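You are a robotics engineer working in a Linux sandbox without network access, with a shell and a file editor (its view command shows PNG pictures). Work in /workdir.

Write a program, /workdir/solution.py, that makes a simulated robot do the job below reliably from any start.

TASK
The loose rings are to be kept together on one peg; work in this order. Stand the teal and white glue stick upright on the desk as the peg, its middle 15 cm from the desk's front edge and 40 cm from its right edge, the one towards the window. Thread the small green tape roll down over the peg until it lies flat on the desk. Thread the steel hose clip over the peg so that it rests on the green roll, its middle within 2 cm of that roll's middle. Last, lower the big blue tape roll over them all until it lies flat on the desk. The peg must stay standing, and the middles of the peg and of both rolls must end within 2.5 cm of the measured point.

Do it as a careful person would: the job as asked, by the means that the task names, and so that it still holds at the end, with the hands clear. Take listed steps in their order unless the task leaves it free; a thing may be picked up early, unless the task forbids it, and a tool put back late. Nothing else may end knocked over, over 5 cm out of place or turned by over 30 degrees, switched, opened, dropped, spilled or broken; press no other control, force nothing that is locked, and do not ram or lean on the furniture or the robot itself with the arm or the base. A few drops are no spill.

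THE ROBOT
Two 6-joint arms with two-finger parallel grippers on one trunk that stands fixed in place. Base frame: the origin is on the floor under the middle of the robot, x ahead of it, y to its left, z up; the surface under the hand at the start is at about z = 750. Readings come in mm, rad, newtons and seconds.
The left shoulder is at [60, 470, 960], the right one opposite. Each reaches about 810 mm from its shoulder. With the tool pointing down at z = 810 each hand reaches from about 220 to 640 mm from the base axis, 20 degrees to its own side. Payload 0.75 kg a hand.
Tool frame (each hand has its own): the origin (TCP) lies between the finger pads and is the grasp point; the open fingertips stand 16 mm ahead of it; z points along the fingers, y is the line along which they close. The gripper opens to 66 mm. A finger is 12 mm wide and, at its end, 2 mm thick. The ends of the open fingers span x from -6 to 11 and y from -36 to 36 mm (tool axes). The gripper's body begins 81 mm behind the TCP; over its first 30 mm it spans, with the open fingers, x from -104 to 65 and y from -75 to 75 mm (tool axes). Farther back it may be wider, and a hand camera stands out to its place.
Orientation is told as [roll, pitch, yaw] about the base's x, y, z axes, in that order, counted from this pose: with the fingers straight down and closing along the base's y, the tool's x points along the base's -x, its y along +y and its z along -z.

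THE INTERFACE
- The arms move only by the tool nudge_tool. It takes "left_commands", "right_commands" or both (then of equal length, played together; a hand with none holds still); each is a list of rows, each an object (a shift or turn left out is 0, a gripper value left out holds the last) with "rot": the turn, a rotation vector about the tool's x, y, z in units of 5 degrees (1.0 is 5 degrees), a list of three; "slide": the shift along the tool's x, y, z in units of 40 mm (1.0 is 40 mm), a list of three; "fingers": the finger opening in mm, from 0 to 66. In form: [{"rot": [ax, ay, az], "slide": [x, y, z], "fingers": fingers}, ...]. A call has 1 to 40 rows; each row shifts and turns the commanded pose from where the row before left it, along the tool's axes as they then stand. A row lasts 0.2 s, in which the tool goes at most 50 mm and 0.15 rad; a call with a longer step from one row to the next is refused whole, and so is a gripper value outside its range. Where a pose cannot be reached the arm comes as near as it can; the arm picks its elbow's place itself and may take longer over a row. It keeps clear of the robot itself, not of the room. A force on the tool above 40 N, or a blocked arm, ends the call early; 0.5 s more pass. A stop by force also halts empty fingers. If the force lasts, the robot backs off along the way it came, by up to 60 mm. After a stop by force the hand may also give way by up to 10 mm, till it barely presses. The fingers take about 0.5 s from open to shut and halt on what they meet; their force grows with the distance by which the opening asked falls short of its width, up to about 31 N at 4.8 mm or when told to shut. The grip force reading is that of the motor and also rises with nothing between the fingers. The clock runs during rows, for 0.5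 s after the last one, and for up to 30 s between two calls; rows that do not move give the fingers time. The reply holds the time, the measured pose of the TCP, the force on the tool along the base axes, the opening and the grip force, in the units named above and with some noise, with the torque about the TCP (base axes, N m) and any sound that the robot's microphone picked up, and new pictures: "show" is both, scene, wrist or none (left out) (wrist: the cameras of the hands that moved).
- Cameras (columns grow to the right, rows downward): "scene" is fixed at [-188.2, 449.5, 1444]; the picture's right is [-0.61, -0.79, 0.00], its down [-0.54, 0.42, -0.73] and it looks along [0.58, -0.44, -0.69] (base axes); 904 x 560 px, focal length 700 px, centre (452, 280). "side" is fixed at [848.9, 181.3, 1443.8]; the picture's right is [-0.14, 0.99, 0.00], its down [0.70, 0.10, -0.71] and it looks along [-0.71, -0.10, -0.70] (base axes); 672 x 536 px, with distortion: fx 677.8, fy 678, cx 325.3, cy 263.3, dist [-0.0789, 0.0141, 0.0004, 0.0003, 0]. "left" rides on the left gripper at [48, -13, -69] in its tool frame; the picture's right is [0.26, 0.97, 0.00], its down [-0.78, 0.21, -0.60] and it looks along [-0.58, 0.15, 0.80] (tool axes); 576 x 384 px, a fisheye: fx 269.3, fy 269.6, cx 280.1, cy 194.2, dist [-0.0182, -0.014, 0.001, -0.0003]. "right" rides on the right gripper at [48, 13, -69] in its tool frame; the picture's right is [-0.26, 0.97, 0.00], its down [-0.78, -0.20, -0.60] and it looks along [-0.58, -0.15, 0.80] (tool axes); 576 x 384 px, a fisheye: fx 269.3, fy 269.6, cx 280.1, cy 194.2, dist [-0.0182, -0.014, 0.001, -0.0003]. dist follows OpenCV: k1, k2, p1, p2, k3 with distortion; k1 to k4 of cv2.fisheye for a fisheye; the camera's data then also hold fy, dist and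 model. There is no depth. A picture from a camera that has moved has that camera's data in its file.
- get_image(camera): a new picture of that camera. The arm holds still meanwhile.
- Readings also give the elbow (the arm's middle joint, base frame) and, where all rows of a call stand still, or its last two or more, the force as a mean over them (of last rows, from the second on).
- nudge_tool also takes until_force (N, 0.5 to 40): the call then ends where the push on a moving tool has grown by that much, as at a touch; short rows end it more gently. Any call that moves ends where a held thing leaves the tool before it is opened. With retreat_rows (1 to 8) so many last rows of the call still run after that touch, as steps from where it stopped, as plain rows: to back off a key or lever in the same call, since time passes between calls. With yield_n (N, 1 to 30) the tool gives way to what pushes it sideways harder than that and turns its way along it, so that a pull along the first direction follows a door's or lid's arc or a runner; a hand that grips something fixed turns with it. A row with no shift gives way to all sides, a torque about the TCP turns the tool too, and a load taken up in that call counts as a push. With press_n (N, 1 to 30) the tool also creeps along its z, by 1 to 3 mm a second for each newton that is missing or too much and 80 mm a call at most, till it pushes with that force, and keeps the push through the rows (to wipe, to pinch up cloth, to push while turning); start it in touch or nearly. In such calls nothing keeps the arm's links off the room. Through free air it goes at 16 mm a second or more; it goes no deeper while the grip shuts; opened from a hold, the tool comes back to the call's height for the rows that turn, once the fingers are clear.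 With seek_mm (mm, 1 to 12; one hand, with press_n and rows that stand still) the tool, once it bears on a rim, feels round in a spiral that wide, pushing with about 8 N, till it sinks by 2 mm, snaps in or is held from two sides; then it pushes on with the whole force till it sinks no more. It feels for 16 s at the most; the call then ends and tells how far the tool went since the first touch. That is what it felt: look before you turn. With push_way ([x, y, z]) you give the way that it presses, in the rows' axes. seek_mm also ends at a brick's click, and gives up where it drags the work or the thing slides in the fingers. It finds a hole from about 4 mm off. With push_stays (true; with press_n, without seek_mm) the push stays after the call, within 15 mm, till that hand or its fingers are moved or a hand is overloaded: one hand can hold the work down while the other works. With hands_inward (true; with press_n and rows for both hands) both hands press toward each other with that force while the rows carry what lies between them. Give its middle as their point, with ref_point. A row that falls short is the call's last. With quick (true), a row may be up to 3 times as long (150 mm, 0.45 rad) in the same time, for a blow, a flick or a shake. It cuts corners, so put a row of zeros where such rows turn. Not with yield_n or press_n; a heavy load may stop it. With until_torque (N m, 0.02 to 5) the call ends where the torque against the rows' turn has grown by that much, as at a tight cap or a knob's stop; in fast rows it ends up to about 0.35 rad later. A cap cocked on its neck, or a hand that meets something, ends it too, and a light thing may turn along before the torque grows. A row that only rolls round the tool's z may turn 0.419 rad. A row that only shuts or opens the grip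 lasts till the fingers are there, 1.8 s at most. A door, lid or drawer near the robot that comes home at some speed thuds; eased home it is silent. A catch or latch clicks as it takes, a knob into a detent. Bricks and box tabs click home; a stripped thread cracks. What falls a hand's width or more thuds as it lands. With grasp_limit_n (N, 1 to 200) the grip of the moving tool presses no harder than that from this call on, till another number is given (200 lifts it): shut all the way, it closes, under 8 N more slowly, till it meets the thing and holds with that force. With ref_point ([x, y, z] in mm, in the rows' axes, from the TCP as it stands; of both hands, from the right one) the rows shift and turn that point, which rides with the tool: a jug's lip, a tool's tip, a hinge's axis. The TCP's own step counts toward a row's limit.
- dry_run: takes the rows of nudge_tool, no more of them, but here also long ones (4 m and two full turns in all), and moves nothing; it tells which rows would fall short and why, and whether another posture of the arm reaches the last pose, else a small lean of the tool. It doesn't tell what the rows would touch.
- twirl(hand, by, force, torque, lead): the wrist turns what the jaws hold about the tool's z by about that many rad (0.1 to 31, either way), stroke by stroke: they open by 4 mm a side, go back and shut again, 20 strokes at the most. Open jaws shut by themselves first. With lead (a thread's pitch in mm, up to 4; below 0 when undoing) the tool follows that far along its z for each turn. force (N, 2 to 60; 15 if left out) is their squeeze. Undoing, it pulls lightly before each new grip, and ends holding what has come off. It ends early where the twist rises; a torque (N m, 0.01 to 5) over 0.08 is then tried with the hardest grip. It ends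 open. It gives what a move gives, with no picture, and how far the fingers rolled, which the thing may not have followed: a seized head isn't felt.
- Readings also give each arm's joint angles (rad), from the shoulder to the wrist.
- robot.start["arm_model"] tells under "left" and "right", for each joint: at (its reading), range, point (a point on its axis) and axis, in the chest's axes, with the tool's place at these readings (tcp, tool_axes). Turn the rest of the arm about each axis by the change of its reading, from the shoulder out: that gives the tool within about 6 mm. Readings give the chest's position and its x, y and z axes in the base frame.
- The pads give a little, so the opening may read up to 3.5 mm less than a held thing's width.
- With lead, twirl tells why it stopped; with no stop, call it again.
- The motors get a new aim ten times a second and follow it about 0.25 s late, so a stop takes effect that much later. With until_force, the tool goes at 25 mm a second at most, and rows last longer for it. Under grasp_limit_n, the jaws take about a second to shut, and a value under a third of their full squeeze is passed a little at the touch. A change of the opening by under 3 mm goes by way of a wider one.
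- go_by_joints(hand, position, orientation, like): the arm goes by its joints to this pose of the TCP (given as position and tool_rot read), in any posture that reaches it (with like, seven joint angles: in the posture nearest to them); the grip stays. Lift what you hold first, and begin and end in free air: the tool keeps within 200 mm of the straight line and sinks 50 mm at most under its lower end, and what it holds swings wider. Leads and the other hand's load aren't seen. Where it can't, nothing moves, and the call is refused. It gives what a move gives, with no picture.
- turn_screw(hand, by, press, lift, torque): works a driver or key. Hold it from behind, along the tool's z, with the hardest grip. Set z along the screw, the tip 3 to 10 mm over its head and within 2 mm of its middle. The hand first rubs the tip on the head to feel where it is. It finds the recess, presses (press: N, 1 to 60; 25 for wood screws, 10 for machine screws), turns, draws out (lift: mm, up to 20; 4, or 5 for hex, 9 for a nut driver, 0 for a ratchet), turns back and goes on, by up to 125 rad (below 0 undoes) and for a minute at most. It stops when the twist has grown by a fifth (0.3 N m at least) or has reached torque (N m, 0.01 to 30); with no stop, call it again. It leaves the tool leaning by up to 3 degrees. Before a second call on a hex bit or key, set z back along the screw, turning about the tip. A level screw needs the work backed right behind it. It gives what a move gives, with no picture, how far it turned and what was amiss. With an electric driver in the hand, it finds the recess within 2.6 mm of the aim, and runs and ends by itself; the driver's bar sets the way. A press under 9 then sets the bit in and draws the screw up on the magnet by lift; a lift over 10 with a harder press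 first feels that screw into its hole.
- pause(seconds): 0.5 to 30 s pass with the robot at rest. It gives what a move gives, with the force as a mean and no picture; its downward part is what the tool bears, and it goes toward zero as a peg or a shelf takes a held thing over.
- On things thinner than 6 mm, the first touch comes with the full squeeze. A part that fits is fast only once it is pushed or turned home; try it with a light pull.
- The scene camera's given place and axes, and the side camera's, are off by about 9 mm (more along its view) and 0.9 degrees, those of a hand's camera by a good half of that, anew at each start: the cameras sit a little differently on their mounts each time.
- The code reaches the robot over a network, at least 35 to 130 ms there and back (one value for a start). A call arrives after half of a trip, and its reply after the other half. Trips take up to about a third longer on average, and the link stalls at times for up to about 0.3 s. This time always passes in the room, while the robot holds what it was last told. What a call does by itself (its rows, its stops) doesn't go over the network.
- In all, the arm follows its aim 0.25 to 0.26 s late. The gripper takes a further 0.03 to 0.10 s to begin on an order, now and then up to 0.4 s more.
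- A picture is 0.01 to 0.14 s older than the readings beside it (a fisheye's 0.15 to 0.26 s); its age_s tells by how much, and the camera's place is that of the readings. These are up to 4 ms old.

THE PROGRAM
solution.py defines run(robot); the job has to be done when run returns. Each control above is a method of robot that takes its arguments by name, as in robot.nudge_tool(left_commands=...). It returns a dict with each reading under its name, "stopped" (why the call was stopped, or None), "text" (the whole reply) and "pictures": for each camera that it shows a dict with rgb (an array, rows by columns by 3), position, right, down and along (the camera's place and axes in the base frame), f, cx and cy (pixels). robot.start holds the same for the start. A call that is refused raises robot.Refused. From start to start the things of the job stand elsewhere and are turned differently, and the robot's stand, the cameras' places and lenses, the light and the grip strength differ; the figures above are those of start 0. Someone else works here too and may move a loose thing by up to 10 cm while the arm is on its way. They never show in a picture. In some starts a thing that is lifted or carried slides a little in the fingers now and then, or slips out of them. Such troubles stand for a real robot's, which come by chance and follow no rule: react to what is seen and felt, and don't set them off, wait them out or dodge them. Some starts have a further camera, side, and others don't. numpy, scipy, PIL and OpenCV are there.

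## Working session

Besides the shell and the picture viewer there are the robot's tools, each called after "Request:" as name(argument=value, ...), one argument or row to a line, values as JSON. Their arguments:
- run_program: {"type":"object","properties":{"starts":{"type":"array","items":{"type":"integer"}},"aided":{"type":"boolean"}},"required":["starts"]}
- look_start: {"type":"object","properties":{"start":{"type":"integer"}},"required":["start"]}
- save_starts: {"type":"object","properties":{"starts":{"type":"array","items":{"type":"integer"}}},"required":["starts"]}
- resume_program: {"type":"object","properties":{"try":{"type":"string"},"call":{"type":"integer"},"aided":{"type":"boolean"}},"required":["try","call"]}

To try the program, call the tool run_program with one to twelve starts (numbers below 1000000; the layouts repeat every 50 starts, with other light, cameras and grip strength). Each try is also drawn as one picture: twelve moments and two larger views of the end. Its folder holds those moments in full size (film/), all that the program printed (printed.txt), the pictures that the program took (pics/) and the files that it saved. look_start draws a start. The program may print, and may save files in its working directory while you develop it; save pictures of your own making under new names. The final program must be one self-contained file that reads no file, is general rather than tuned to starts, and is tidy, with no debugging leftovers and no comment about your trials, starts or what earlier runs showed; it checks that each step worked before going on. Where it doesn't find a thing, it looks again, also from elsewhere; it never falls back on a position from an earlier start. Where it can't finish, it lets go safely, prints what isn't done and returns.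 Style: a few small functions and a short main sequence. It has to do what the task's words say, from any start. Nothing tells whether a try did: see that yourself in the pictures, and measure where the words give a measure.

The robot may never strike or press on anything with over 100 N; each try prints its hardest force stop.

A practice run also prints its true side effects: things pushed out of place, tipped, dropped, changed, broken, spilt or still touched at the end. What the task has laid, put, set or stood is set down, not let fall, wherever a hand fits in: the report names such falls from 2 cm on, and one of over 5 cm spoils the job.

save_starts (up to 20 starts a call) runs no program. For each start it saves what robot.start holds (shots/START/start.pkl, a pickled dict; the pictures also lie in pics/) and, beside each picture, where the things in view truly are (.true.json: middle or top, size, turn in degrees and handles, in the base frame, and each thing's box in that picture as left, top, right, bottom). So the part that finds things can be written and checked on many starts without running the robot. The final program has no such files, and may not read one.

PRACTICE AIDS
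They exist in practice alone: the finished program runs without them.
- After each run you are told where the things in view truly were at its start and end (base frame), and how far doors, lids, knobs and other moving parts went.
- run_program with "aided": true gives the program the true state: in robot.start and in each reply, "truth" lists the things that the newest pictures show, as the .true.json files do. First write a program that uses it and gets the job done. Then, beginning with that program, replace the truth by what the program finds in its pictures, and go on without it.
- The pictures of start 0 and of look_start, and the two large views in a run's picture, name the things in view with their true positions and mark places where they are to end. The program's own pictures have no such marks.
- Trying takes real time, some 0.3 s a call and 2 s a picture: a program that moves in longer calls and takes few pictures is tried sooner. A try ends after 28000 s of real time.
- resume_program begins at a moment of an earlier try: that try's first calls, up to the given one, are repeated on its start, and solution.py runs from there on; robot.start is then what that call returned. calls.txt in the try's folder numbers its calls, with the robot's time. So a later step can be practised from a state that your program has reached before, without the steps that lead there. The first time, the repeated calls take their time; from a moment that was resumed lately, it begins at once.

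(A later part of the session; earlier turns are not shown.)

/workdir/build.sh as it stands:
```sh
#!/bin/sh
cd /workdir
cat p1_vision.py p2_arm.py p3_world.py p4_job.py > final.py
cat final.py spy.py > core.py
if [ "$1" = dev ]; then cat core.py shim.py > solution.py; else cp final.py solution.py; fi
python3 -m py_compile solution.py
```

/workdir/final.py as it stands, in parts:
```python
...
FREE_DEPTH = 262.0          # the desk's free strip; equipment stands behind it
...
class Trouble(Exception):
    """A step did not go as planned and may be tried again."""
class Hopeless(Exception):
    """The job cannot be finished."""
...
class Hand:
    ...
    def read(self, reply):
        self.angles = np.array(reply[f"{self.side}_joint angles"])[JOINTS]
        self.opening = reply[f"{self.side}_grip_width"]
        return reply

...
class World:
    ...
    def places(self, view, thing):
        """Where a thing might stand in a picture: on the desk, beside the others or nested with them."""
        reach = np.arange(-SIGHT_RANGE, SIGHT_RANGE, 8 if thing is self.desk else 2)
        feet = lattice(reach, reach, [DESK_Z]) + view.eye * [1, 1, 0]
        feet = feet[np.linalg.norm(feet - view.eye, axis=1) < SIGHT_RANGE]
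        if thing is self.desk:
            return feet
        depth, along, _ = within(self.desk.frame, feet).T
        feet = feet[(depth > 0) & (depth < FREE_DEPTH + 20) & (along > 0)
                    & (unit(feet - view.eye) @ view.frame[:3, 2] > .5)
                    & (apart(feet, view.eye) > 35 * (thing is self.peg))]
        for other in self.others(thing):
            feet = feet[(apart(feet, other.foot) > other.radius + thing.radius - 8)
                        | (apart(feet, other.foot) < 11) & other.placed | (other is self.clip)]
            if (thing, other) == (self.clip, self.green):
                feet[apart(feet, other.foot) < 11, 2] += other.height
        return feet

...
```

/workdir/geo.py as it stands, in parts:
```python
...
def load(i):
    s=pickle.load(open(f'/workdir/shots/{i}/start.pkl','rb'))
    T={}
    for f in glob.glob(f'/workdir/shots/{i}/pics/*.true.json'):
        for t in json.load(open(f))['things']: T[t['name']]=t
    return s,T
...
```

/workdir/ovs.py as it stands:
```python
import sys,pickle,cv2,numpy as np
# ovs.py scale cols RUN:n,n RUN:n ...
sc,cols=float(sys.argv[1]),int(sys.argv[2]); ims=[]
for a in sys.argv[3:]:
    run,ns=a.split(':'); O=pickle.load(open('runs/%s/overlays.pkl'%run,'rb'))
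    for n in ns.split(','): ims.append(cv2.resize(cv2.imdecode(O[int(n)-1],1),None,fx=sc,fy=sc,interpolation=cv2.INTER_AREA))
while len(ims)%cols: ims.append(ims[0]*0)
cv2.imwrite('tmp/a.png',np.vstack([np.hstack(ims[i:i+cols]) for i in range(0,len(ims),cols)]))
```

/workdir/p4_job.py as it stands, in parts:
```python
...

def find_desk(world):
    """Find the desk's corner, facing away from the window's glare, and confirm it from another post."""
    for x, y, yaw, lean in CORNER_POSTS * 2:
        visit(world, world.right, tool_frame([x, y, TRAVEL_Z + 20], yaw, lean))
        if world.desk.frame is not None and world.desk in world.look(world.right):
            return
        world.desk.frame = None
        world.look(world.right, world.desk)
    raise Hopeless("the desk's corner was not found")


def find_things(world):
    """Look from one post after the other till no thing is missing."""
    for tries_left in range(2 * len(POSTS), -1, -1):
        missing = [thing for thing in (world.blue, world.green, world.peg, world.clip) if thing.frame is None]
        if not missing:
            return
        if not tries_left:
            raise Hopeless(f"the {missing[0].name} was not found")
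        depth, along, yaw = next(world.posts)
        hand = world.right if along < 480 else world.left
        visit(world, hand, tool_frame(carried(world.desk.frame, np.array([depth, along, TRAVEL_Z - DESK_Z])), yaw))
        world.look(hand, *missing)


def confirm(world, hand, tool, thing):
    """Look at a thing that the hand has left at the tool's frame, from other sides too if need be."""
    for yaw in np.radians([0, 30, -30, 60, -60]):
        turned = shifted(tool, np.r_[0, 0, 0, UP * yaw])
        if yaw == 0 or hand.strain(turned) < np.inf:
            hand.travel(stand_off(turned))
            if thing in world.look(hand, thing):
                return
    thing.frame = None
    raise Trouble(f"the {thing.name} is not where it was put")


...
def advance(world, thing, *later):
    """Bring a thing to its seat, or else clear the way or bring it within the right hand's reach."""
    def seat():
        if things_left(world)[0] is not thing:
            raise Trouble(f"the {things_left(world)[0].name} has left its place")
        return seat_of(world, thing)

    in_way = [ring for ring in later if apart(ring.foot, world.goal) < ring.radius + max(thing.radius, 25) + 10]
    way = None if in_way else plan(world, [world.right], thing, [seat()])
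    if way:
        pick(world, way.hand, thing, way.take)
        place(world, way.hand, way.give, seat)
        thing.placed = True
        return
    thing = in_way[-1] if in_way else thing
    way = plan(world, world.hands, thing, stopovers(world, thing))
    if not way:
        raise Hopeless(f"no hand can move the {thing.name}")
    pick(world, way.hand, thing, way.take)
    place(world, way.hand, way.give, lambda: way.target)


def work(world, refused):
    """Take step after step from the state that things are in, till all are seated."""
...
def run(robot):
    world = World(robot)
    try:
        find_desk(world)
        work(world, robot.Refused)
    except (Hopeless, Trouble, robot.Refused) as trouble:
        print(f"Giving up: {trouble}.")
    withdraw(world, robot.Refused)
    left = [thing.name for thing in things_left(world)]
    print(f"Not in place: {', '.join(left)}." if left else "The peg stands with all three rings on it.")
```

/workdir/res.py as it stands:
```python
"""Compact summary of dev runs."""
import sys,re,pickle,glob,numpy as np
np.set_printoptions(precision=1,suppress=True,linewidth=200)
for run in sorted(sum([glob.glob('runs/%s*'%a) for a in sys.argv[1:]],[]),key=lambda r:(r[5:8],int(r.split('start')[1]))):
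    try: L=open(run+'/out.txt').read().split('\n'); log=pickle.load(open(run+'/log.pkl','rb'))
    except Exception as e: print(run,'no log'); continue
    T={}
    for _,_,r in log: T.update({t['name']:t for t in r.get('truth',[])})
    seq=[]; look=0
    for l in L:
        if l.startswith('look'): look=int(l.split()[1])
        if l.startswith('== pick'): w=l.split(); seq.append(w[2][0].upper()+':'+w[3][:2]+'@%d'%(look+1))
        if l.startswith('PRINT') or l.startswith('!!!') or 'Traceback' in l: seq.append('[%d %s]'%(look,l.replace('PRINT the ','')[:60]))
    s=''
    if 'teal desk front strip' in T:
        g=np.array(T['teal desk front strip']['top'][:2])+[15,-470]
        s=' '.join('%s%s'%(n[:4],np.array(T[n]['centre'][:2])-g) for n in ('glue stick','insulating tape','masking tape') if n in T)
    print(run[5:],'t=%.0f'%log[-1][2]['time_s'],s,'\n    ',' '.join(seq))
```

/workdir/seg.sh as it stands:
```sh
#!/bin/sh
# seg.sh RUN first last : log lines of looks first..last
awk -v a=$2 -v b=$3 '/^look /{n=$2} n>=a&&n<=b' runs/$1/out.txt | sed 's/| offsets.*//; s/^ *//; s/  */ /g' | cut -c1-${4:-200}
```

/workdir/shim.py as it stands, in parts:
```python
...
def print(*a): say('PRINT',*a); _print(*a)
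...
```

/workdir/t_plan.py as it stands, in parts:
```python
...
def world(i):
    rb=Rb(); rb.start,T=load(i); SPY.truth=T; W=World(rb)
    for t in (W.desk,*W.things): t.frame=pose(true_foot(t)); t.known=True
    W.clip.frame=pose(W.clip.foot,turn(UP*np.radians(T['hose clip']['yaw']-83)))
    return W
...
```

Request:
run_program(
  starts=[9,26,30,37],
  aided=true,
)

```text
start 9: the program ran to its end; ended at 550 s after 325 calls; force stops 0; side effects: none; picture: runs/027_start9/film.png
truly, at the start (base frame, mm): glue stick middle [469.0, -89.0, 798.0], turned 35.0 degrees; teal desk front strip top [385.0, 350.0, 750.0], turned -90.0 degrees; insulating tape middle [350.0, -45.0, 759.0], turned -157.0 degrees; hose clip middle [312.0, -241.0, 756.0], turned -63.0 degrees; masking tape middle [370.0, 276.0, 762.0], turned -89.0 degrees; green-spot cap middle [561.0, -39.0, 821.0], turned -40.0 degrees; blue-spot cap middle [561.0, 33.0, 821.0], turned -90.0 degrees; mode dial middle [546.0, 131.0, 802.0], turned to 0.0 degrees (shut 0.0, open 60.0); green-topped cylinder middle [561.0, -39.0, 789.0], turned -40.0 degrees; speed dial middle [546.0, 196.0, 802.0], turned to 90.0 degrees (shut 0.0, open 180.0); blue-topped cylinder middle [561.0, 33.0, 789.0], turned -90.0 degrees; pass bin middle [595.0, -155.0, 775.0], turned -90.0 degrees; orange-spot cap middle [629.0, -39.0, 821.0], turned 60.0 degrees; emergency stop button middle [608.0, 129.0, 819.0], slid to 0.0 (shut 0.0, open 6.0); rear belt selector middle [546.0, 262.0, 802.0], turned to 0.0 degrees (shut -45.0, open 45.0); reject bin middle [595.0, -285.0, 775.0], turned -90.0 degrees
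truly, at the end (base frame, mm): glue stick middle [402.0, -115.0, 798.0], turned 129.0 degrees; teal desk front strip top [385.0, 350.0, 750.0], turned -90.0 degrees; insulating tape middle [404.0, -114.0, 759.0], turned -155.0 degrees; hose clip middle [397.0, -118.0, 775.0], turned -67.0 degrees; masking tape middle [407.0, -113.0, 762.0], turned -91.0 degrees; front belt selector middle [546.0, 328.0, 802.0], turned to 0.0 degrees (shut -45.0, open 45.0); rear belt selector middle [546.0, 262.0, 802.0], turned to 0.0 degrees (shut -45.0, open 45.0); speed table note middle [569.0, 429.0, 751.0]; speed dial middle [546.0, 196.0, 802.0], turned to 90.0 degrees (shut 0.0, open 180.0); power switch middle [609.0, 340.0, 796.0], turned to 11.0 degrees (shut -11.0, open 11.0); reject bin middle [595.0, -285.0, 775.0], turned -90.0 degrees; mode dial middle [546.0, 131.0, 802.0], turned to 0.0 degrees (shut 0.0, open 60.0); jog button middle [609.0, 215.0, 794.0], slid to -0.0 (shut 0.0, open 3.0); front drive wheel middle [641.0, 534.0, 801.0], turned to 0.0 degrees (shut 0.0, open 360.0); reset button middle [609.0, 180.0, 794.0], slid to -0.0 (shut 0.0, open 3.0); sensor lead middle [634.0, 522.0, 759.0]
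truly, parts that move: mode dial turns from 0 (shut) to 60 (open) degrees: 0 at the start, 0 to 0 on the way, 0 at the end; speed dial turns from 0 (shut) to 180 (open) degrees: 90 at the start, 90 to 90 on the way, 90 at the end; emergency stop button slides from 0 (shut) to 6 (open) mm: 0 at the start, 0 to 0 on the way, 0 at the end; rear belt selector turns from -45 (shut) to 45 (open) degrees: 0 at the start, 0 to 0 on the way, 0 at the end; front belt selector turns from -45 (shut) to 45 (open) degrees: 0 at the start, 0 to 0 on the way, 0 at the end; power switch turns from -11 (shut) to 11 (open) degrees: 11 at the start, 11 to 11 on the way, 11 at the end; jog button slides from 0 (shut) to 3 (open) mm: -0 at the start, -0 to -0 on the way, -0 at the end; reset button slides from 0 (shut) to 3 (open) mm: -0 at the start, -0 to -0 on the way, -0 at the end
Trying again: the glue stick slipped out of the fingers.
Trying again: the hose clip slipped out of the fingers.
Trying again: the blue tape roll slipped out of the fingers.
Trying again: the right arm was stopped: stopped in row 3 (right hand): the held thing left the tool; the commanded pose is now the measured one.
The peg stands with all three rings on it.

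start 26: the program ran to its end; ended at 523 s after 327 calls; force stops 0; side effects: none; picture: runs/027_start26/film.png
truly, at the start (base frame, mm): glue stick middle [424.0, 56.0, 798.0], turned -58.0 degrees; teal desk front strip top [385.0, 400.0, 750.0], turned -90.0 degrees; insulating tape middle [421.0, 156.0, 759.0], turned -106.0 degrees; hose clip middle [313.0, -216.0, 756.0], turned -139.0 degrees; masking tape middle [443.0, 270.0, 762.0], turned 179.0 degrees; speed dial middle [546.0, 246.0, 802.0], turned to 90.0 degrees (shut 0.0, open 180.0); rear belt selector middle [546.0, 312.0, 802.0], turned to 0.0 degrees (shut -45.0, open 45.0); mode dial middle [546.0, 181.0, 802.0], turned to 0.0 degrees (shut 0.0, open 60.0); front belt selector middle [546.0, 378.0, 802.0], turned to 0.0 degrees (shut -45.0, open 45.0); emergency stop button middle [608.0, 179.0, 819.0], slid to 0.0 (shut 0.0, open 6.0); jog button middle [609.0, 265.0, 794.0], slid to -0.0 (shut 0.0, open 3.0); reset button middle [609.0, 230.0, 794.0], slid to -0.0 (shut 0.0, open 3.0); blue-spot cap middle [561.0, 83.0, 821.0], turned -90.0 degrees; power switch middle [609.0, 390.0, 796.0], turned to 11.0 degrees (shut -11.0, open 11.0); blue-topped cylinder middle [561.0, 83.0, 789.0], turned -90.0 degrees; yellow-spot cap middle [629.0, 83.0, 821.0], turned 10.0 degrees
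truly, at the end (base frame, mm): glue stick middle [401.0, -71.0, 798.0], turned 67.0 degrees; teal desk front strip top [385.0, 400.0, 750.0], turned -90.0 degrees; insulating tape middle [403.0, -74.0, 759.0], turned -137.0 degrees; hose clip middle [399.0, -73.0, 775.0], turned -74.0 degrees; masking tape middle [402.0, -70.0, 762.0], turned 108.0 degrees; front belt selector middle [546.0, 378.0, 802.0], turned to 0.0 degrees (shut -45.0, open 45.0); rear belt selector middle [546.0, 312.0, 802.0], turned to 0.0 degrees (shut -45.0, open 45.0); speed dial middle [546.0, 246.0, 802.0], turned to 90.0 degrees (shut 0.0, open 180.0); power switch middle [609.0, 390.0, 796.0], turned to 11.0 degrees (shut -11.0, open 11.0); mode dial middle [546.0, 181.0, 802.0], turned to 0.0 degrees (shut 0.0, open 60.0); speed table note middle [569.0, 479.0, 751.0]; jog button middle [609.0, 265.0, 794.0], slid to -0.0 (shut 0.0, open 3.0); reject bin middle [595.0, -235.0, 775.0], turned -90.0 degrees; reset button middle [609.0, 230.0, 794.0], slid to -0.0 (shut 0.0, open 3.0); emergency stop button middle [608.0, 179.0, 819.0], slid to 0.0 (shut 0.0, open 6.0); blue-spot cap middle [561.0, 83.0, 821.0], turned -90.0 degrees
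truly, parts that move: speed dial turns from 0 (shut) to 180 (open) degrees: 90 at the start, 90 to 90 on the way, 90 at the end; rear belt selector turns from -45 (shut) to 45 (open) degrees: 0 at the start, 0 to 0 on the way, 0 at the end; mode dial turns from 0 (shut) to 60 (open) degrees: 0 at the start, 0 to 0 on the way, 0 at the end; front belt selector turns from -45 (shut) to 45 (open) degrees: 0 at the start, 0 to 0 on the way, 0 at the end; emergency stop button slides from 0 (shut) to 6 (open) mm: 0 at the start, 0 to 0 on the way, 0 at the end; jog button slides from 0 (shut) to 3 (open) mm: -0 at the start, -0 to -0 on the way, -0 at the end; reset button slides from 0 (shut) to 3 (open) mm: -0 at the start, -0 to -0 on the way, -0 at the end; power switch turns from -11 (shut) to 11 (open) degrees: 11 at the start, 11 to 11 on the way, 11 at the end
Trying again: the glue stick slipped out of the fingers.
The peg stands with all three rings on it.

start 30: the program ran to its end; ended at 255 s after 96 calls; force stops 0; side effects: glue stick tipped; glue stick was dropped, not set down; picture: runs/027_start30/film.png
truly, at the start (base frame, mm): glue stick middle [500.0, 159.0, 798.0], turned 90.0 degrees; teal desk front strip top [435.0, 450.0, 750.0], turned -90.0 degrees; insulating tape middle [359.0, 134.0, 759.0], turned -175.0 degrees; hose clip middle [366.0, -115.0, 756.0], turned 149.0 degrees; masking tape middle [360.0, 293.0, 762.0], turned -118.0 degrees; rear belt selector middle [596.0, 362.0, 802.0], turned to 0.0 degrees (shut -45.0, open 45.0); speed dial middle [596.0, 296.0, 802.0], turned to 90.0 degrees (shut 0.0, open 180.0); front belt selector middle [596.0, 428.0, 802.0], turned to 0.0 degrees (shut -45.0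, open 45.0); mode dial middle [596.0, 231.0, 802.0], turned to 0.0 degrees (shut 0.0, open 60.0); jog button middle [659.0, 315.0, 794.0], slid to -0.0 (shut 0.0, open 3.0); emergency stop button middle [658.0, 229.0, 819.0], slid to 0.0 (shut 0.0, open 6.0); reset button middle [659.0, 280.0, 794.0], slid to -0.0 (shut 0.0, open 3.0); blue-spot cap middle [611.0, 133.0, 821.0], turned -90.0 degrees; power switch middle [659.0, 440.0, 796.0], turned to 11.0 degrees (shut -11.0, open 11.0); blue-topped cylinder middle [611.0, 133.0, 789.0], turned -90.0 degrees; speed table note middle [619.0, 529.0, 751.0]
truly, at the end (base frame, mm): glue stick middle [458.0, 107.0, 763.0], turned 64.0 degrees; teal desk front strip top [435.0, 450.0, 750.0], turned -90.0 degrees; insulating tape middle [359.0, 134.0, 759.0], turned -175.0 degrees; hose clip middle [366.0, -115.0, 756.0], turned 149.0 degrees; masking tape middle [360.0, 293.0, 762.0], turned -118.0 degrees; rear belt selector middle [596.0, 362.0, 802.0], turned to 0.0 degrees (shut -45.0, open 45.0); front belt selector middle [596.0, 428.0, 802.0], turned to 0.0 degrees (shut -45.0, open 45.0); speed dial middle [596.0, 296.0, 802.0], turned to 90.0 degrees (shut 0.0, open 180.0); mode dial middle [596.0, 231.0, 802.0], turned to 0.0 degrees (shut 0.0, open 60.0); jog button middle [659.0, 315.0, 794.0], slid to -0.0 (shut 0.0, open 3.0); reset button middle [659.0, 280.0, 794.0], slid to -0.0 (shut 0.0, open 3.0); speed table note middle [619.0, 529.0, 751.0]; emergency stop button middle [658.0, 229.0, 819.0], slid to 0.0 (shut 0.0, open 6.0); blue-spot cap middle [611.0, 133.0, 821.0], turned -90.0 degrees
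truly, parts that move: rear belt selector turns from -45 (shut) to 45 (open) degrees: 0 at the start, 0 to 0 on the way, 0 at the end; speed dial turns from 0 (shut) to 180 (open) degrees: 90 at the start, 90 to 90 on the way, 90 at the end; front belt selector turns from -45 (shut) to 45 (open) degrees: 0 at the start, 0 to 0 on the way, 0 at the end; mode dial turns from 0 (shut) to 60 (open) degrees: 0 at the start, 0 to 0 on the way, 0 at the end; jog button slides from 0 (shut) to 3 (open) mm: -0 at the start, -0 to -0 on the way, -0 at the end; emergency stop button slides from 0 (shut) to 6 (open) mm: 0 at the start, 0 to 0 on the way, 0 at the end; reset button slides from 0 (shut) to 3 (open) mm: -0 at the start, -0 to -0 on the way, -0 at the end; power switch turns from -11 (shut) to 11 (open) degrees: 11 at the start, 11 to 11 on the way, 11 at the end
Trying again: the glue stick slipped out of the fingers.
Trying again: the glue stick is not where it was.
Trying again: the glue stick slipped out of the fingers.
Giving up: no hand can move the glue stick.
Not in place: glue stick, green tape roll, hose clip, blue tape roll.

start 37: the program ran to its end; ended at 504 s after 318 calls; force stops 0; side effects: none; picture: runs/027_start37/film.png
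truly, at the start (base frame, mm): glue stick middle [488.0, 127.0, 798.0], turned -31.0 degrees; teal desk front strip top [385.0, 450.0, 750.0], turned -90.0 degrees; insulating tape middle [331.0, -15.0, 759.0], turned 1.0 degrees; hose clip middle [459.0, -160.0, 756.0], turned -95.0 degrees; masking tape middle [388.0, 365.0, 762.0], turned 82.0 degrees; speed dial middle [546.0, 296.0, 802.0], turned to 90.0 degrees (shut 0.0, open 180.0); mode dial middle [546.0, 231.0, 802.0], turned to 0.0 degrees (shut 0.0, open 60.0); rear belt selector middle [546.0, 362.0, 802.0], turned to 0.0 degrees (shut -45.0, open 45.0); blue-spot cap middle [561.0, 133.0, 821.0], turned -90.0 degrees; emergency stop button middle [608.0, 229.0, 819.0], slid to 0.0 (shut 0.0, open 6.0); front belt selector middle [546.0, 428.0, 802.0], turned to 0.0 degrees (shut -45.0, open 45.0); reset button middle [609.0, 280.0, 794.0], slid to -0.0 (shut 0.0, open 3.0); jog button middle [609.0, 315.0, 794.0], slid to -0.0 (shut 0.0, open 3.0); blue-topped cylinder middle [561.0, 133.0, 789.0], turned -90.0 degrees; green-spot cap middle [561.0, 61.0, 821.0], turned -40.0 degrees; yellow-spot cap middle [629.0, 133.0, 821.0], turned 10.0 degrees
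truly, at the end (base frame, mm): glue stick middle [403.0, -20.0, 798.0], turned 3.0 degrees; teal desk front strip top [385.0, 450.0, 750.0], turned -90.0 degrees; insulating tape middle [404.0, -18.0, 759.0], turned 9.0 degrees; hose clip middle [401.0, -21.0, 775.0], turned -51.0 degrees; masking tape middle [407.0, -17.0, 762.0], turned -15.0 degrees; rear belt selector middle [546.0, 362.0, 802.0], turned to 0.0 degrees (shut -45.0, open 45.0); front belt selector middle [546.0, 428.0, 802.0], turned to 0.0 degrees (shut -45.0, open 45.0); speed dial middle [546.0, 296.0, 802.0], turned to 90.0 degrees (shut 0.0, open 180.0); mode dial middle [546.0, 231.0, 802.0], turned to 0.0 degrees (shut 0.0, open 60.0); power switch middle [609.0, 440.0, 796.0], turned to 11.0 degrees (shut -11.0, open 11.0); jog button middle [609.0, 315.0, 794.0], slid to -0.0 (shut 0.0, open 3.0); reset button middle [609.0, 280.0, 794.0], slid to -0.0 (shut 0.0, open 3.0); emergency stop button middle [608.0, 229.0, 819.0], slid to 0.0 (shut 0.0, open 6.0); speed table note middle [569.0, 529.0, 751.0]; blue-spot cap middle [561.0, 133.0, 821.0], turned -90.0 degrees; blue-topped cylinder middle [561.0, 133.0, 789.0], turned -90.0 degrees
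truly, parts that move: speed dial turns from 0 (shut) to 180 (open) degrees: 90 at the start, 90 to 90 on the way, 90 at the end; mode dial turns from 0 (shut) to 60 (open) degrees: 0 at the start, 0 to 0 on the way, 0 at the end; rear belt selector turns from -45 (shut) to 45 (open) degrees: 0 at the start, 0 to 0 on the way, 0 at the end; emergency stop button slides from 0 (shut) to 6 (open) mm: 0 at the start, 0 to 0 on the way, 0 at the end; front belt selector turns from -45 (shut) to 45 (open) degrees: 0 at the start, 0 to 0 on the way, 0 at the end; reset button slides from 0 (shut) to 3 (open) mm: -0 at the start, -0 to -0 on the way, -0 at the end; jog button slides from 0 (shut) to 3 (open) mm: -0 at the start, -0 to -0 on the way, -0 at the end; power switch turns from -11 (shut) to 11 (open) degrees: 11 at the start, 11 to 11 on the way, 11 at the end
Trying again: the glue stick slipped out of the fingers.
The peg stands with all three rings on it.
```

```bash
cd /workdir; python3 res.py 027 | sed 's/PRINT //g; s/Trying again: //g; s/\[[0-9]* The peg stands.*//' | cut -c1-420; grep -n "^==\|PRINT\|fingers " runs/027_start30/out.txt | cut -c1-130; grep -n -B12 -A22 "held thing left" runs/027_start9/out.txt | grep -v "fit\|seen" | cut -c1-150
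```

```text
027_start9 t=550 glue[2. 5.] insu[4. 6.] mask[7. 7.] 
     R:gl@6 [12 the glue stick slipped out of the finger] R:gl@21 R:gr@36 R:ho@53 [59 !!! stopped stopped in row 10 (right hand): the held thing l] [59 the hose clip slipped out of the fingers] R:ho@61 L:bl@77 R:bl@94 [100 the blue tape roll slipped out of the fi] [100 !!! stopped stopped in row 3 (right hand): the held thing le] [100 the right arm was stopped: stopped in ro] R:bl@106 
027_start26 t=522 glue[ 1. -1.] insu[ 3. -4.] mask[2. 0.] 
     R:gl@6 [12 the glue stick slipped out of the finger] L:gl@16 R:gl@31 L:gr@46 R:gr@63 R:ho@80 L:bl@96 R:bl@113 
027_start30 t=255 glue[  8. 127.] insu[-91. 154.] mask[-90. 313.] 
     L:gl@6 [12 the glue stick slipped out of the finger] L:gl@16 [19 the glue stick is not where it was.] R:gl@25 [31 !!! stopped stopped in row 14 (right hand): the held thing l] [31 the glue stick slipped out of the finger] [37 Giving up: no hand can move the glue stick.] [37 Not in place: glue stick, green tape roll, hose clip, ]
027_start37 t=504 glue[3. 0.] insu[4. 2.] mask[7. 3.] 
     L:gl@6 [12 the glue stick slipped out of the finger] L:gl@16 R:gl@32 R:gr@47 R:ho@64 L:bl@80 R:bl@97 
47:== pick left glue stick [504.9 155.6 832.7] yaw -30 lean 15 call 12
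73:    fingers 0 -> 23.6
80:== FAULT drop ['p']
82:    fingers 66 -> 65.6
83:PRINT Trying again: the glue stick slipped out of the fingers.
86:    fingers 66 -> 65.8
110:== pick left glue stick [477.1  53.  773.1] yaw 0 lean 20 call 39
112:    fingers 42 -> 41.8
132:PRINT Trying again: the glue stick is not where it was.
135:    fingers 66 -> 65.8
172:== pick right glue stick [408.8  36.5 773.1] yaw 1 lean 20 call 61
175:    fingers 42 -> 42.1
212:    fingers 0 -> 23.6
219:PRINT Trying again: the glue stick slipped out of the fingers.
223:    fingers 66 -> 65.9
264:PRINT Giving up: no hand can move the glue stick.
266:PRINT Not in place: glue stick, green tape roll, hose clip, blue tape roll.
423-    fingers 0 -> 40.8
424-look 59 right [ 320.9 -237.3  770.6] []
425-    best hose c 0.49 [ 318.5 -238.6  747.8] 841 0.0s
430:!!! stopped stopped in row 10 (right hand): the held thing left the tool; the commanded pose is now the measured one
431-PRINT Trying again: the hose clip slipped out of the fingers.
432-    glide right [ 322.6 -236.2  900. ] yaw 30 lean 6 err [-0.6 -1.2 -6.2] t=285
433-    glide right [ 322.  -237.4  900. ] yaw 30 lean 5 err [-0.8 -0.4 -0.5] t=286
434-    glide right [ 402.5 -258.9  900. ] yaw 40 lean 0 err [ 0.4 -0.6 -2.6] t=288
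435-    fingers 66 -> 65.8
436-look 60 right [ 403.5 -259.6  898.1] ['hose ']
438-    best hose c 0.44 [ 370.8 -247.   750. ] 27299 0.7s
441-== pick right hose clip [ 372.7 -245.4  770.3] yaw 30 lean 5 call 158
442-    glide right [ 362.9 -251.1  900. ] yaw 30 lean 5 err [-0.2 -1.4  1.9] t=292
443-    fingers 62 -> 61.6
444-look 61 right [ 361.2 -253.   901.7] ['hose ']
448-    glide right [ 372.8 -244.7  900. ] yaw 30 lean 5 err [ 0.6  1.4 -3.1] t=296
449-look 62 right [ 373.4 -243.2  896.9] ['hose ']
--
726-    fingers 0 -> 17.5
727-look 100 right [329.   53.4 779.2] []
728-    best blue t 0.64 [358.8  17.5 749.6] 841 0.0s
733-PRINT Trying again: the blue tape roll slipped out of the fingers.
734:!!! stopped stopped in row 3 (right hand): the held thing left the tool; the commanded pose is now the measured one
735:PRINT Trying again: the right arm was stopped: stopped in row 3 (right hand): the held thing left the tool; the commanded pose is now the measured
736-    glide right [ 362.2 -338.2  900. ] yaw -20 lean 0 err [-2.1  2.3 -3. ] t=452
737-    fingers 66 -> 65.9
738-look 101 right [ 359.6 -337.4  897.2] ['blue ']
742-    best blue t 0.09 [ 531.9 -297.4  750. ] 23878 0.1s
744-    glide right [ 282.2 -378.4  900. ] yaw 80 lean 0 err [2.5 1.4 3.5] t=460
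745-look 102 right [ 284.7 -376.9  903.5] ['blue ']
748-    glide right [ 362.3 -218.8  900. ] yaw 80 lean 0 err [ 0.7 -0.6 -6.6] t=464
749-look 103 right [ 363.  -219.5  893.4] ['blue ']
754-    best blue t 0.10 [ 528.  -371.2  750. ] 19846 0.1s
756-    glide right [ 363.2 -218.2  900. ] yaw 80 lean -0 err [-0.7 -0.6  1.2] t=466
757-    glide right [ 362.3 -138.9  900. ] yaw -0 lean 0 err [ 0.5 -1.6  0. ] t=470
```

```bash
cd /workdir; ./seg.sh 027_start30 16 19 | grep -v "fit desk\|fit green\|fit blue\|fit hose" | cut -c1-130; ./seg.sh 027_start30 29 31 | grep -v "fit desk\|fit green\|fit blue\|fit hose" | cut -c1-130; python3 ovs.py 0.4 4 027_start30:16,18,19,25,30,31,36,37
```

```text
look 16 left [434.2 72. 897.6] ['glue ']
fit glue s vis 0.93 match 0.94 shift [-0.8 -0.3 -1.8] [0.1 0.3 0.1]
seen glue err[ 5.6 -1. -0.6]; green err[ 5. -1.5 -0. ]; blue err[ 4.6 -1.6 -0. ] 
glide left [477.4 53. 900. ] yaw 0 lean 20 err [-0.7 2.2 -0.8] t=94
look 17 left [476.7 55.2 899.2] ['glue ']
fit glue s vis 0.69 match 0.96 shift [ 0.5 -0.4 -0.2] [-0. 0.1 0.1]
seen glue err[ 5.8 -1.3 -0.6] 
glide left [477.6 52.7 843. ] yaw 0 lean 20 err [0.7 0.5 0.6] t=98
look 18 left [478.3 53.1 843.6] ['glue ']
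fit glue s vis 0.77 match 0.95 shift [ 0.5 0.2 -0.6] [0. 0.2 0.2]
seen glue err[ 6. -1.5 -0.6] 
glide left [477.9 52.5 813. ] yaw 0 lean 20 err [-0.7 1.1 -0.6] t=100
look 19 left [477.2 53.6 812.4] ['glue ']
fit glue s vis 0.82 match 0.05 shift [ 0. 0.3 -0.2] [0. 0. 0.]
best glue s 0.42 [588.8 63.3 750. ] 19755 0.1s
fit glue s vis 0.92 match 0.51 shift [-0.8 -1.8 1. ] [ 0. -0.1 -2.1]
seen 
PRINT Trying again: the glue stick is not where it was.
glide left [477. 53.8 900. ] yaw 1 lean 20 err [ 1. -1.6 -1. ] t=107
glide left [497.2 400.4 900. ] yaw 60 lean 0 err [-0.2 -4.1 2.8] t=111
fingers 66 -> 65.8
look 29 right [409.2 35.9 793.3] ['glue ']
fit glue s vis 0.81 match 0.80 shift [ 0.1 -0.2 -1.1] [-0.1 0. -0.2]
seen glue err[ 6.5 -0.6 -0.6]; green err[ 5.3 -1.6 0.1] 
glide right [409.4 36.6 773. ] yaw 0 lean 20 err [1. 1.9 4.6] t=178
glide right [409.4 36.6 773. ] yaw 0 lean 20 err [-1.1 -0.7 -0.5] t=179
glide right [409.4 36.6 773. ] yaw 0 lean 20 err [-0.9 0.5 -1.7] t=180
look 30 right [408.5 37.1 771.3] ['glue ']
fit glue s vis 0.85 match 0.92 shift [-0.4 0.5 -0.9] [-0. -0.2 0.2]
seen glue err[ 6.3 -0.8 -0.6]; green err[ 5.1 -1.6 0.1] 
fingers 0 -> 23.6
look 31 right [409.6 36.3 771.7] []
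fit glue s vis 0.50 match 0.95 shift [ 0.4 0.5 -2. ] [ 0. -0.8 -0.6]
fit glue s vis 0.50 match 0.95 shift [ 0.1 0.3 -1.1] [ 0. -0.9 -0.6]
seen green err[ 5. -1.8 0.1] 
!!! stopped stopped in row 14 (right hand): the held thing left the tool; the commanded pose is now the measured one
PRINT Trying again: the glue stick slipped out of the fingers.
glide right [409.2 37.1 900. ] yaw 0 lean 19 err [-0.4 -1.2 -8.8] t=188
glide right [408.8 35.9 900. ] yaw 0 lean 19 err [-0.7 -0.6 -3.6] t=189
glide right [ 457.7 -159. 900.2] yaw 40 lean 0 err [0.3 1.4 3.8] t=192
fingers 66 -> 65.9
```

View /workdir/tmp/a.png

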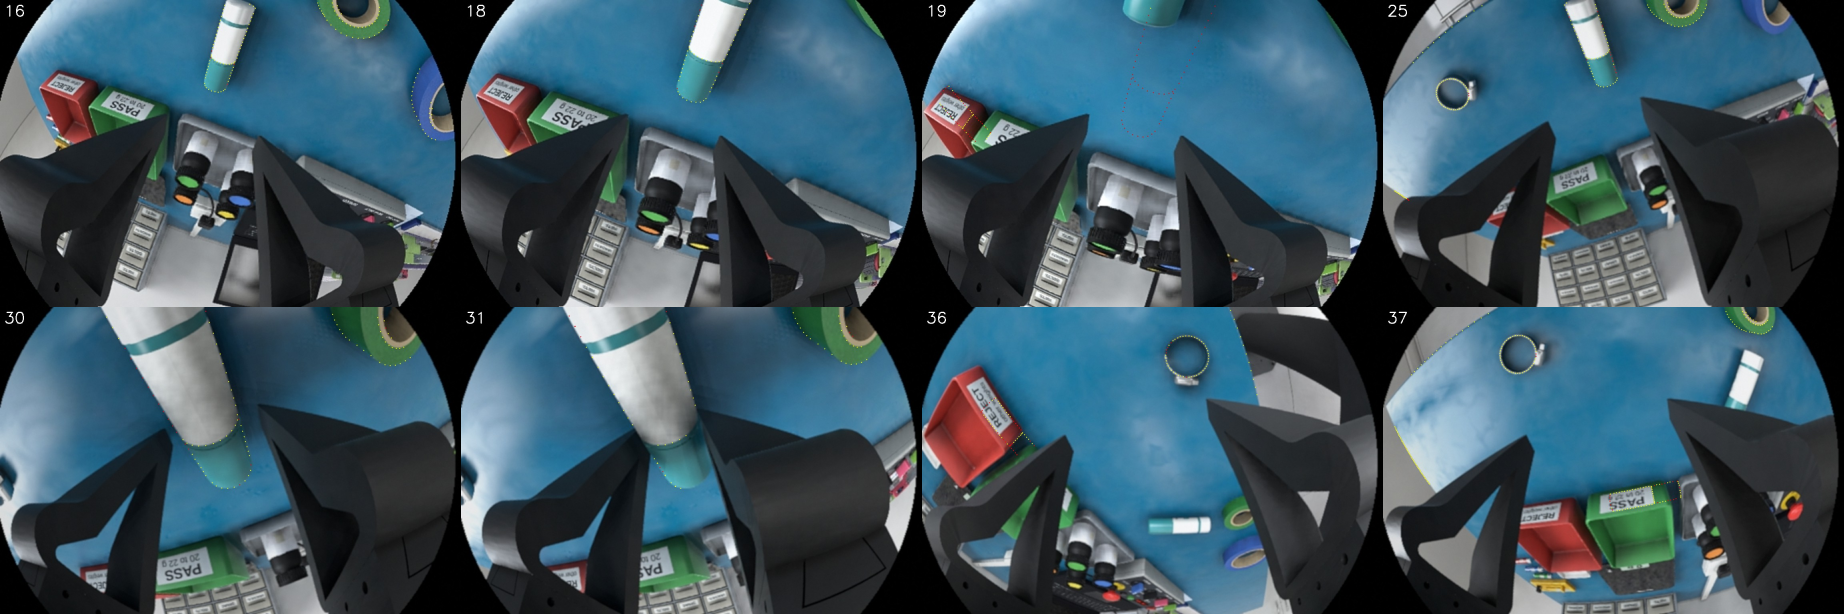

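```bash
cd /workdir; ./seg.sh 027_start30 37 37 | cut -c1-150; cat t_lying.py
```

```text
look 37 right [417. -39.7 900.1] ['glue ']
fit desk vis 0.58 match 1.00 shift [ 0.2 0.2 -0.4] [ 0. -0.1 -0.1]
fit green vis 0.38 match 1.00 shift [-0.6 0.7 1.4] [ 0.1 -0. 0.1]
fit hose c vis 1.00 match 0.96 shift [-0.2 -0. -1.5] [ 0.1 -0. -0. ]
best glue s 0.53 [580.9 -93.7 750. ] 28715 0.1s
fit glue s vis 1.00 match 0.76 shift [ 1.7 -0.8 1.8] [ 0. -0.1 6.4]
seen desk err[8.1 0.8 0. ]; green err[ 5. -1.6 0.1]; hose err[ 5.5 -0.8 -0.1]; glue err[ 131.2 -135.5 -0.5] 
PRINT Giving up: no hand can move the glue stick.
glide right [ 300. -380. 980.] yaw 20 lean 0 err [-2.2 1.8 3.1] t=255
PRINT Not in place: glue stick, green tape roll, hose clip, blue tape roll.
from t_plan import *
def lie(i):
    rng=np.random.default_rng(i); W=world(i%40); p0=W.peg.foot.copy()
    while True:
        mid=p0+(W.goal-p0)*rng.uniform(0,1)**2+np.r_[rng.normal(0,45,2),12.5]; h=rng.uniform(-180,180); f=pose(mid,lying(h)); f[:3,3]-=f[:3,2]*48.5
        ax=carried(f,np.linspace(0,97)[:,None]*UP); d=within(W.desk.frame,ax)[:,0]
        if d.max()<262 and d.min()>10 and all(o.clearance(ax)>13 for o in W.others(W.peg)): break
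    W.peg.frame=f
    s=simulate(W)
    return '%d mid %s head %.0f: %s'%(i,(mid-W.desk.foot)[:2].round(),np.degrees(np.arctan2(f[1,2],f[0,2])),s.split('gree:')[0]+(' ..FAIL' if 'FAIL' in s or 'LOOP' in s else '')+s[-4:])
if __name__=='__main__':
    with Pool(2) as p:
        for r in p.imap(lie,range(30)): print(r,flush=True)
```

```bash
cd /workdir; python3 - <<'EOF'
def rep(a,b):
    global s
    assert s.count(a)==1,a
    s=s.replace(a,b)
s=open('p3_world.py').read()
rep("(depth < FREE_DEPTH + 20) & (along > 0)","(depth + thing.radius < FREE_DEPTH + 20) & (along > 0)")
open('p3_world.py','w').write(s)
s=open('p4_job.py').read()
rep('''        raise Hopeless(f"no hand can move the {thing.name}")
''','''        thing.frame = None
        raise Trouble(f"no hand can move the {thing.name} from where it seems to be")
''')
rep('''            find_things(world)
            if not''','''            if world.desk.frame is None:
                find_desk(world)
            find_things(world)
            if not''')
rep('''        find_desk(world)
        work(world, robot.Refused)
    except (Hopeless, Trouble, robot.Refused) as trouble:
        print(f"Giving up: {trouble}.")
''','''        work(world, robot.Refused)
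    except (Hopeless, np.linalg.LinAlgError) as reason:
        print(f"Giving up: {reason}.")
''')
open('p4_job.py','w').write(s)
EOF
./build.sh dev; awk 'length>120{print FILENAME": "FNR": "length}' final.py; python3 -m pyflakes final.py 2>&1 | head; python3 - <<'EOF'
import glob,json
# how far back do things lie in the layouts seen so far, and where were they moved to
import pickle,numpy as np
R={'glue stick':12.5,'insulating tape':30.5,'hose clip':21.2,'masking tape':56}; M={k:0 for k in R}
for f in glob.glob('/workdir/runs/0[12]*/log.pkl'):
    if any(x in f for x in ('017','018','027')): continue
    try: log=pickle.load(open(f,'rb'))
    except Exception: continue
    T={}
    for e in log:
        r=e[-1]
        if not isinstance(r,dict): continue
        T.update({t['name']:t for t in r.get('truth',[])})
        if 'teal desk front strip' in T:
            for k in R:
                if k in T: M[k]=max(M[k],T[k]['centre'][0]-T['teal desk front strip']['top'][0]+135+R[k])
print(M)
EOF
python3 mkfault.py 30:p
```

```text
python3.13: No module named pyflakes
{'glue stick': 252.5, 'insulating tape': 239.5, 'hose clip': 242.2, 'masking tape': 260.0}
```

Request:
run_program(
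  starts=[30],
  aided=true,
)

```text
start 30: the program ran to its end; ended at 1054 s after 238 calls; force stops 0; side effects: glue stick tipped; glue stick was dropped, not set down; glue stick was let fall 8 cm into its place; picture: runs/028_start30/film.png
truly, at the start (base frame, mm): glue stick middle [500.0, 159.0, 798.0], turned 90.0 degrees; teal desk front strip top [435.0, 450.0, 750.0], turned -90.0 degrees; insulating tape middle [359.0, 134.0, 759.0], turned -175.0 degrees; hose clip middle [366.0, -115.0, 756.0], turned 149.0 degrees; masking tape middle [360.0, 293.0, 762.0], turned -118.0 degrees; rear belt selector middle [596.0, 362.0, 802.0], turned to 0.0 degrees (shut -45.0, open 45.0); speed dial middle [596.0, 296.0, 802.0], turned to 90.0 degrees (shut 0.0, open 180.0); front belt selector middle [596.0, 428.0, 802.0], turned to 0.0 degrees (shut -45.0, open 45.0); mode dial middle [596.0, 231.0, 802.0], turned to 0.0 degrees (shut 0.0, open 60.0); jog button middle [659.0, 315.0, 794.0], slid to -0.0 (shut 0.0, open 3.0); emergency stop button middle [658.0, 229.0, 819.0], slid to 0.0 (shut 0.0, open 6.0); reset button middle [659.0, 280.0, 794.0], slid to -0.0 (shut 0.0, open 3.0); blue-spot cap middle [611.0, 133.0, 821.0], turned -90.0 degrees; power switch middle [659.0, 440.0, 796.0], turned to 11.0 degrees (shut -11.0, open 11.0); blue-topped cylinder middle [611.0, 133.0, 789.0], turned -90.0 degrees; speed table note middle [619.0, 529.0, 751.0]
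truly, at the end (base frame, mm): glue stick middle [386.0, -74.0, 763.0], turned 115.0 degrees; teal desk front strip top [435.0, 450.0, 750.0], turned -90.0 degrees; insulating tape middle [359.0, 134.0, 759.0], turned -175.0 degrees; hose clip middle [367.0, -118.0, 756.0], turned 145.0 degrees; masking tape middle [360.0, 293.0, 762.0], turned -118.0 degrees; rear belt selector middle [596.0, 362.0, 802.0], turned to 0.0 degrees (shut -45.0, open 45.0); front belt selector middle [596.0, 428.0, 802.0], turned to 0.0 degrees (shut -45.0, open 45.0); speed dial middle [596.0, 296.0, 802.0], turned to 90.0 degrees (shut 0.0, open 180.0); mode dial middle [596.0, 231.0, 802.0], turned to 0.0 degrees (shut 0.0, open 60.0); jog button middle [659.0, 315.0, 794.0], slid to -0.0 (shut 0.0, open 3.0); reset button middle [659.0, 280.0, 794.0], slid to -0.0 (shut 0.0, open 3.0); speed table note middle [619.0, 529.0, 751.0]; emergency stop button middle [658.0, 229.0, 819.0], slid to 0.0 (shut 0.0, open 6.0); blue-spot cap middle [611.0, 133.0, 821.0], turned -90.0 degrees
truly, parts that move: rear belt selector turns from -45 (shut) to 45 (open) degrees: 0 at the start, 0 to 0 on the way, 0 at the end; speed dial turns from 0 (shut) to 180 (open) degrees: 90 at the start, 90 to 90 on the way, 90 at the end; front belt selector turns from -45 (shut) to 45 (open) degrees: 0 at the start, 0 to 0 on the way, 0 at the end; mode dial turns from 0 (shut) to 60 (open) degrees: 0 at the start, 0 to 0 on the way, 0 at the end; jog button slides from 0 (shut) to 3 (open) mm: -0 at the start, -0 to -0 on the way, -0 at the end; emergency stop button slides from 0 (shut) to 6 (open) mm: 0 at the start, 0 to 0 on the way, 0 at the end; reset button slides from 0 (shut) to 3 (open) mm: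 -0 at the start, -0 to -0 on the way, -0 at the end; power switch turns from -11 (shut) to 11 (open) degrees: 11 at the start, 11 to 11 on the way, 11 at the end
Trying again: the glue stick slipped out of the fingers.
Trying again: the glue stick lies otherwise than planned.
Trying again: the glue stick slipped out of the fingers.
Trying again: no hand can move the glue stick from where it seems to be.
Trying again: no hand can move the glue stick from where it seems to be.
Trying again: no hand can move the glue stick from where it seems to be.
Trying again: no hand can move the glue stick from where it seems to be.
Trying again: no hand can move the glue stick from where it seems to be.
Trying again: no hand can move the glue stick from where it seems to be.
Trying again: no hand can move the glue stick from where it seems to be.
Trying again: no hand can move the glue stick from where it seems to be.
Trying again: no hand can move the glue stick from where it seems to be.
Trying again: no hand can move the glue stick from where it seems to be.
Trying again: no hand can move the glue stick from where it seems to be.
Trying again: no hand can move the glue stick from where it seems to be.
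Trying again: no hand can move the glue stick from where it seems to be.
Trying again: no hand can move the glue stick from where it seems to be.
Trying again: no hand can move the glue stick from where it seems to be.
Trying again: no hand can move the glue stick from where it seems to be.
Trying again: no hand can move the glue stick from where it seems to be.
Trying again: no hand can move the glue stick from where it seems to be.
Trying again: no hand can move the glue stick from where it seems to be.
Trying again: no hand can move the glue stick from where it seems to be.
Trying again: no hand can move the glue stick from where it seems to be.
Giving up: too many steps went wrong.
Not in place: glue stick, green tape roll, hose clip, blue tape roll.
```

```bash
cd /workdir; ./build.sh; wc final.py
```

```text
  981  5792 46558 final.py
```

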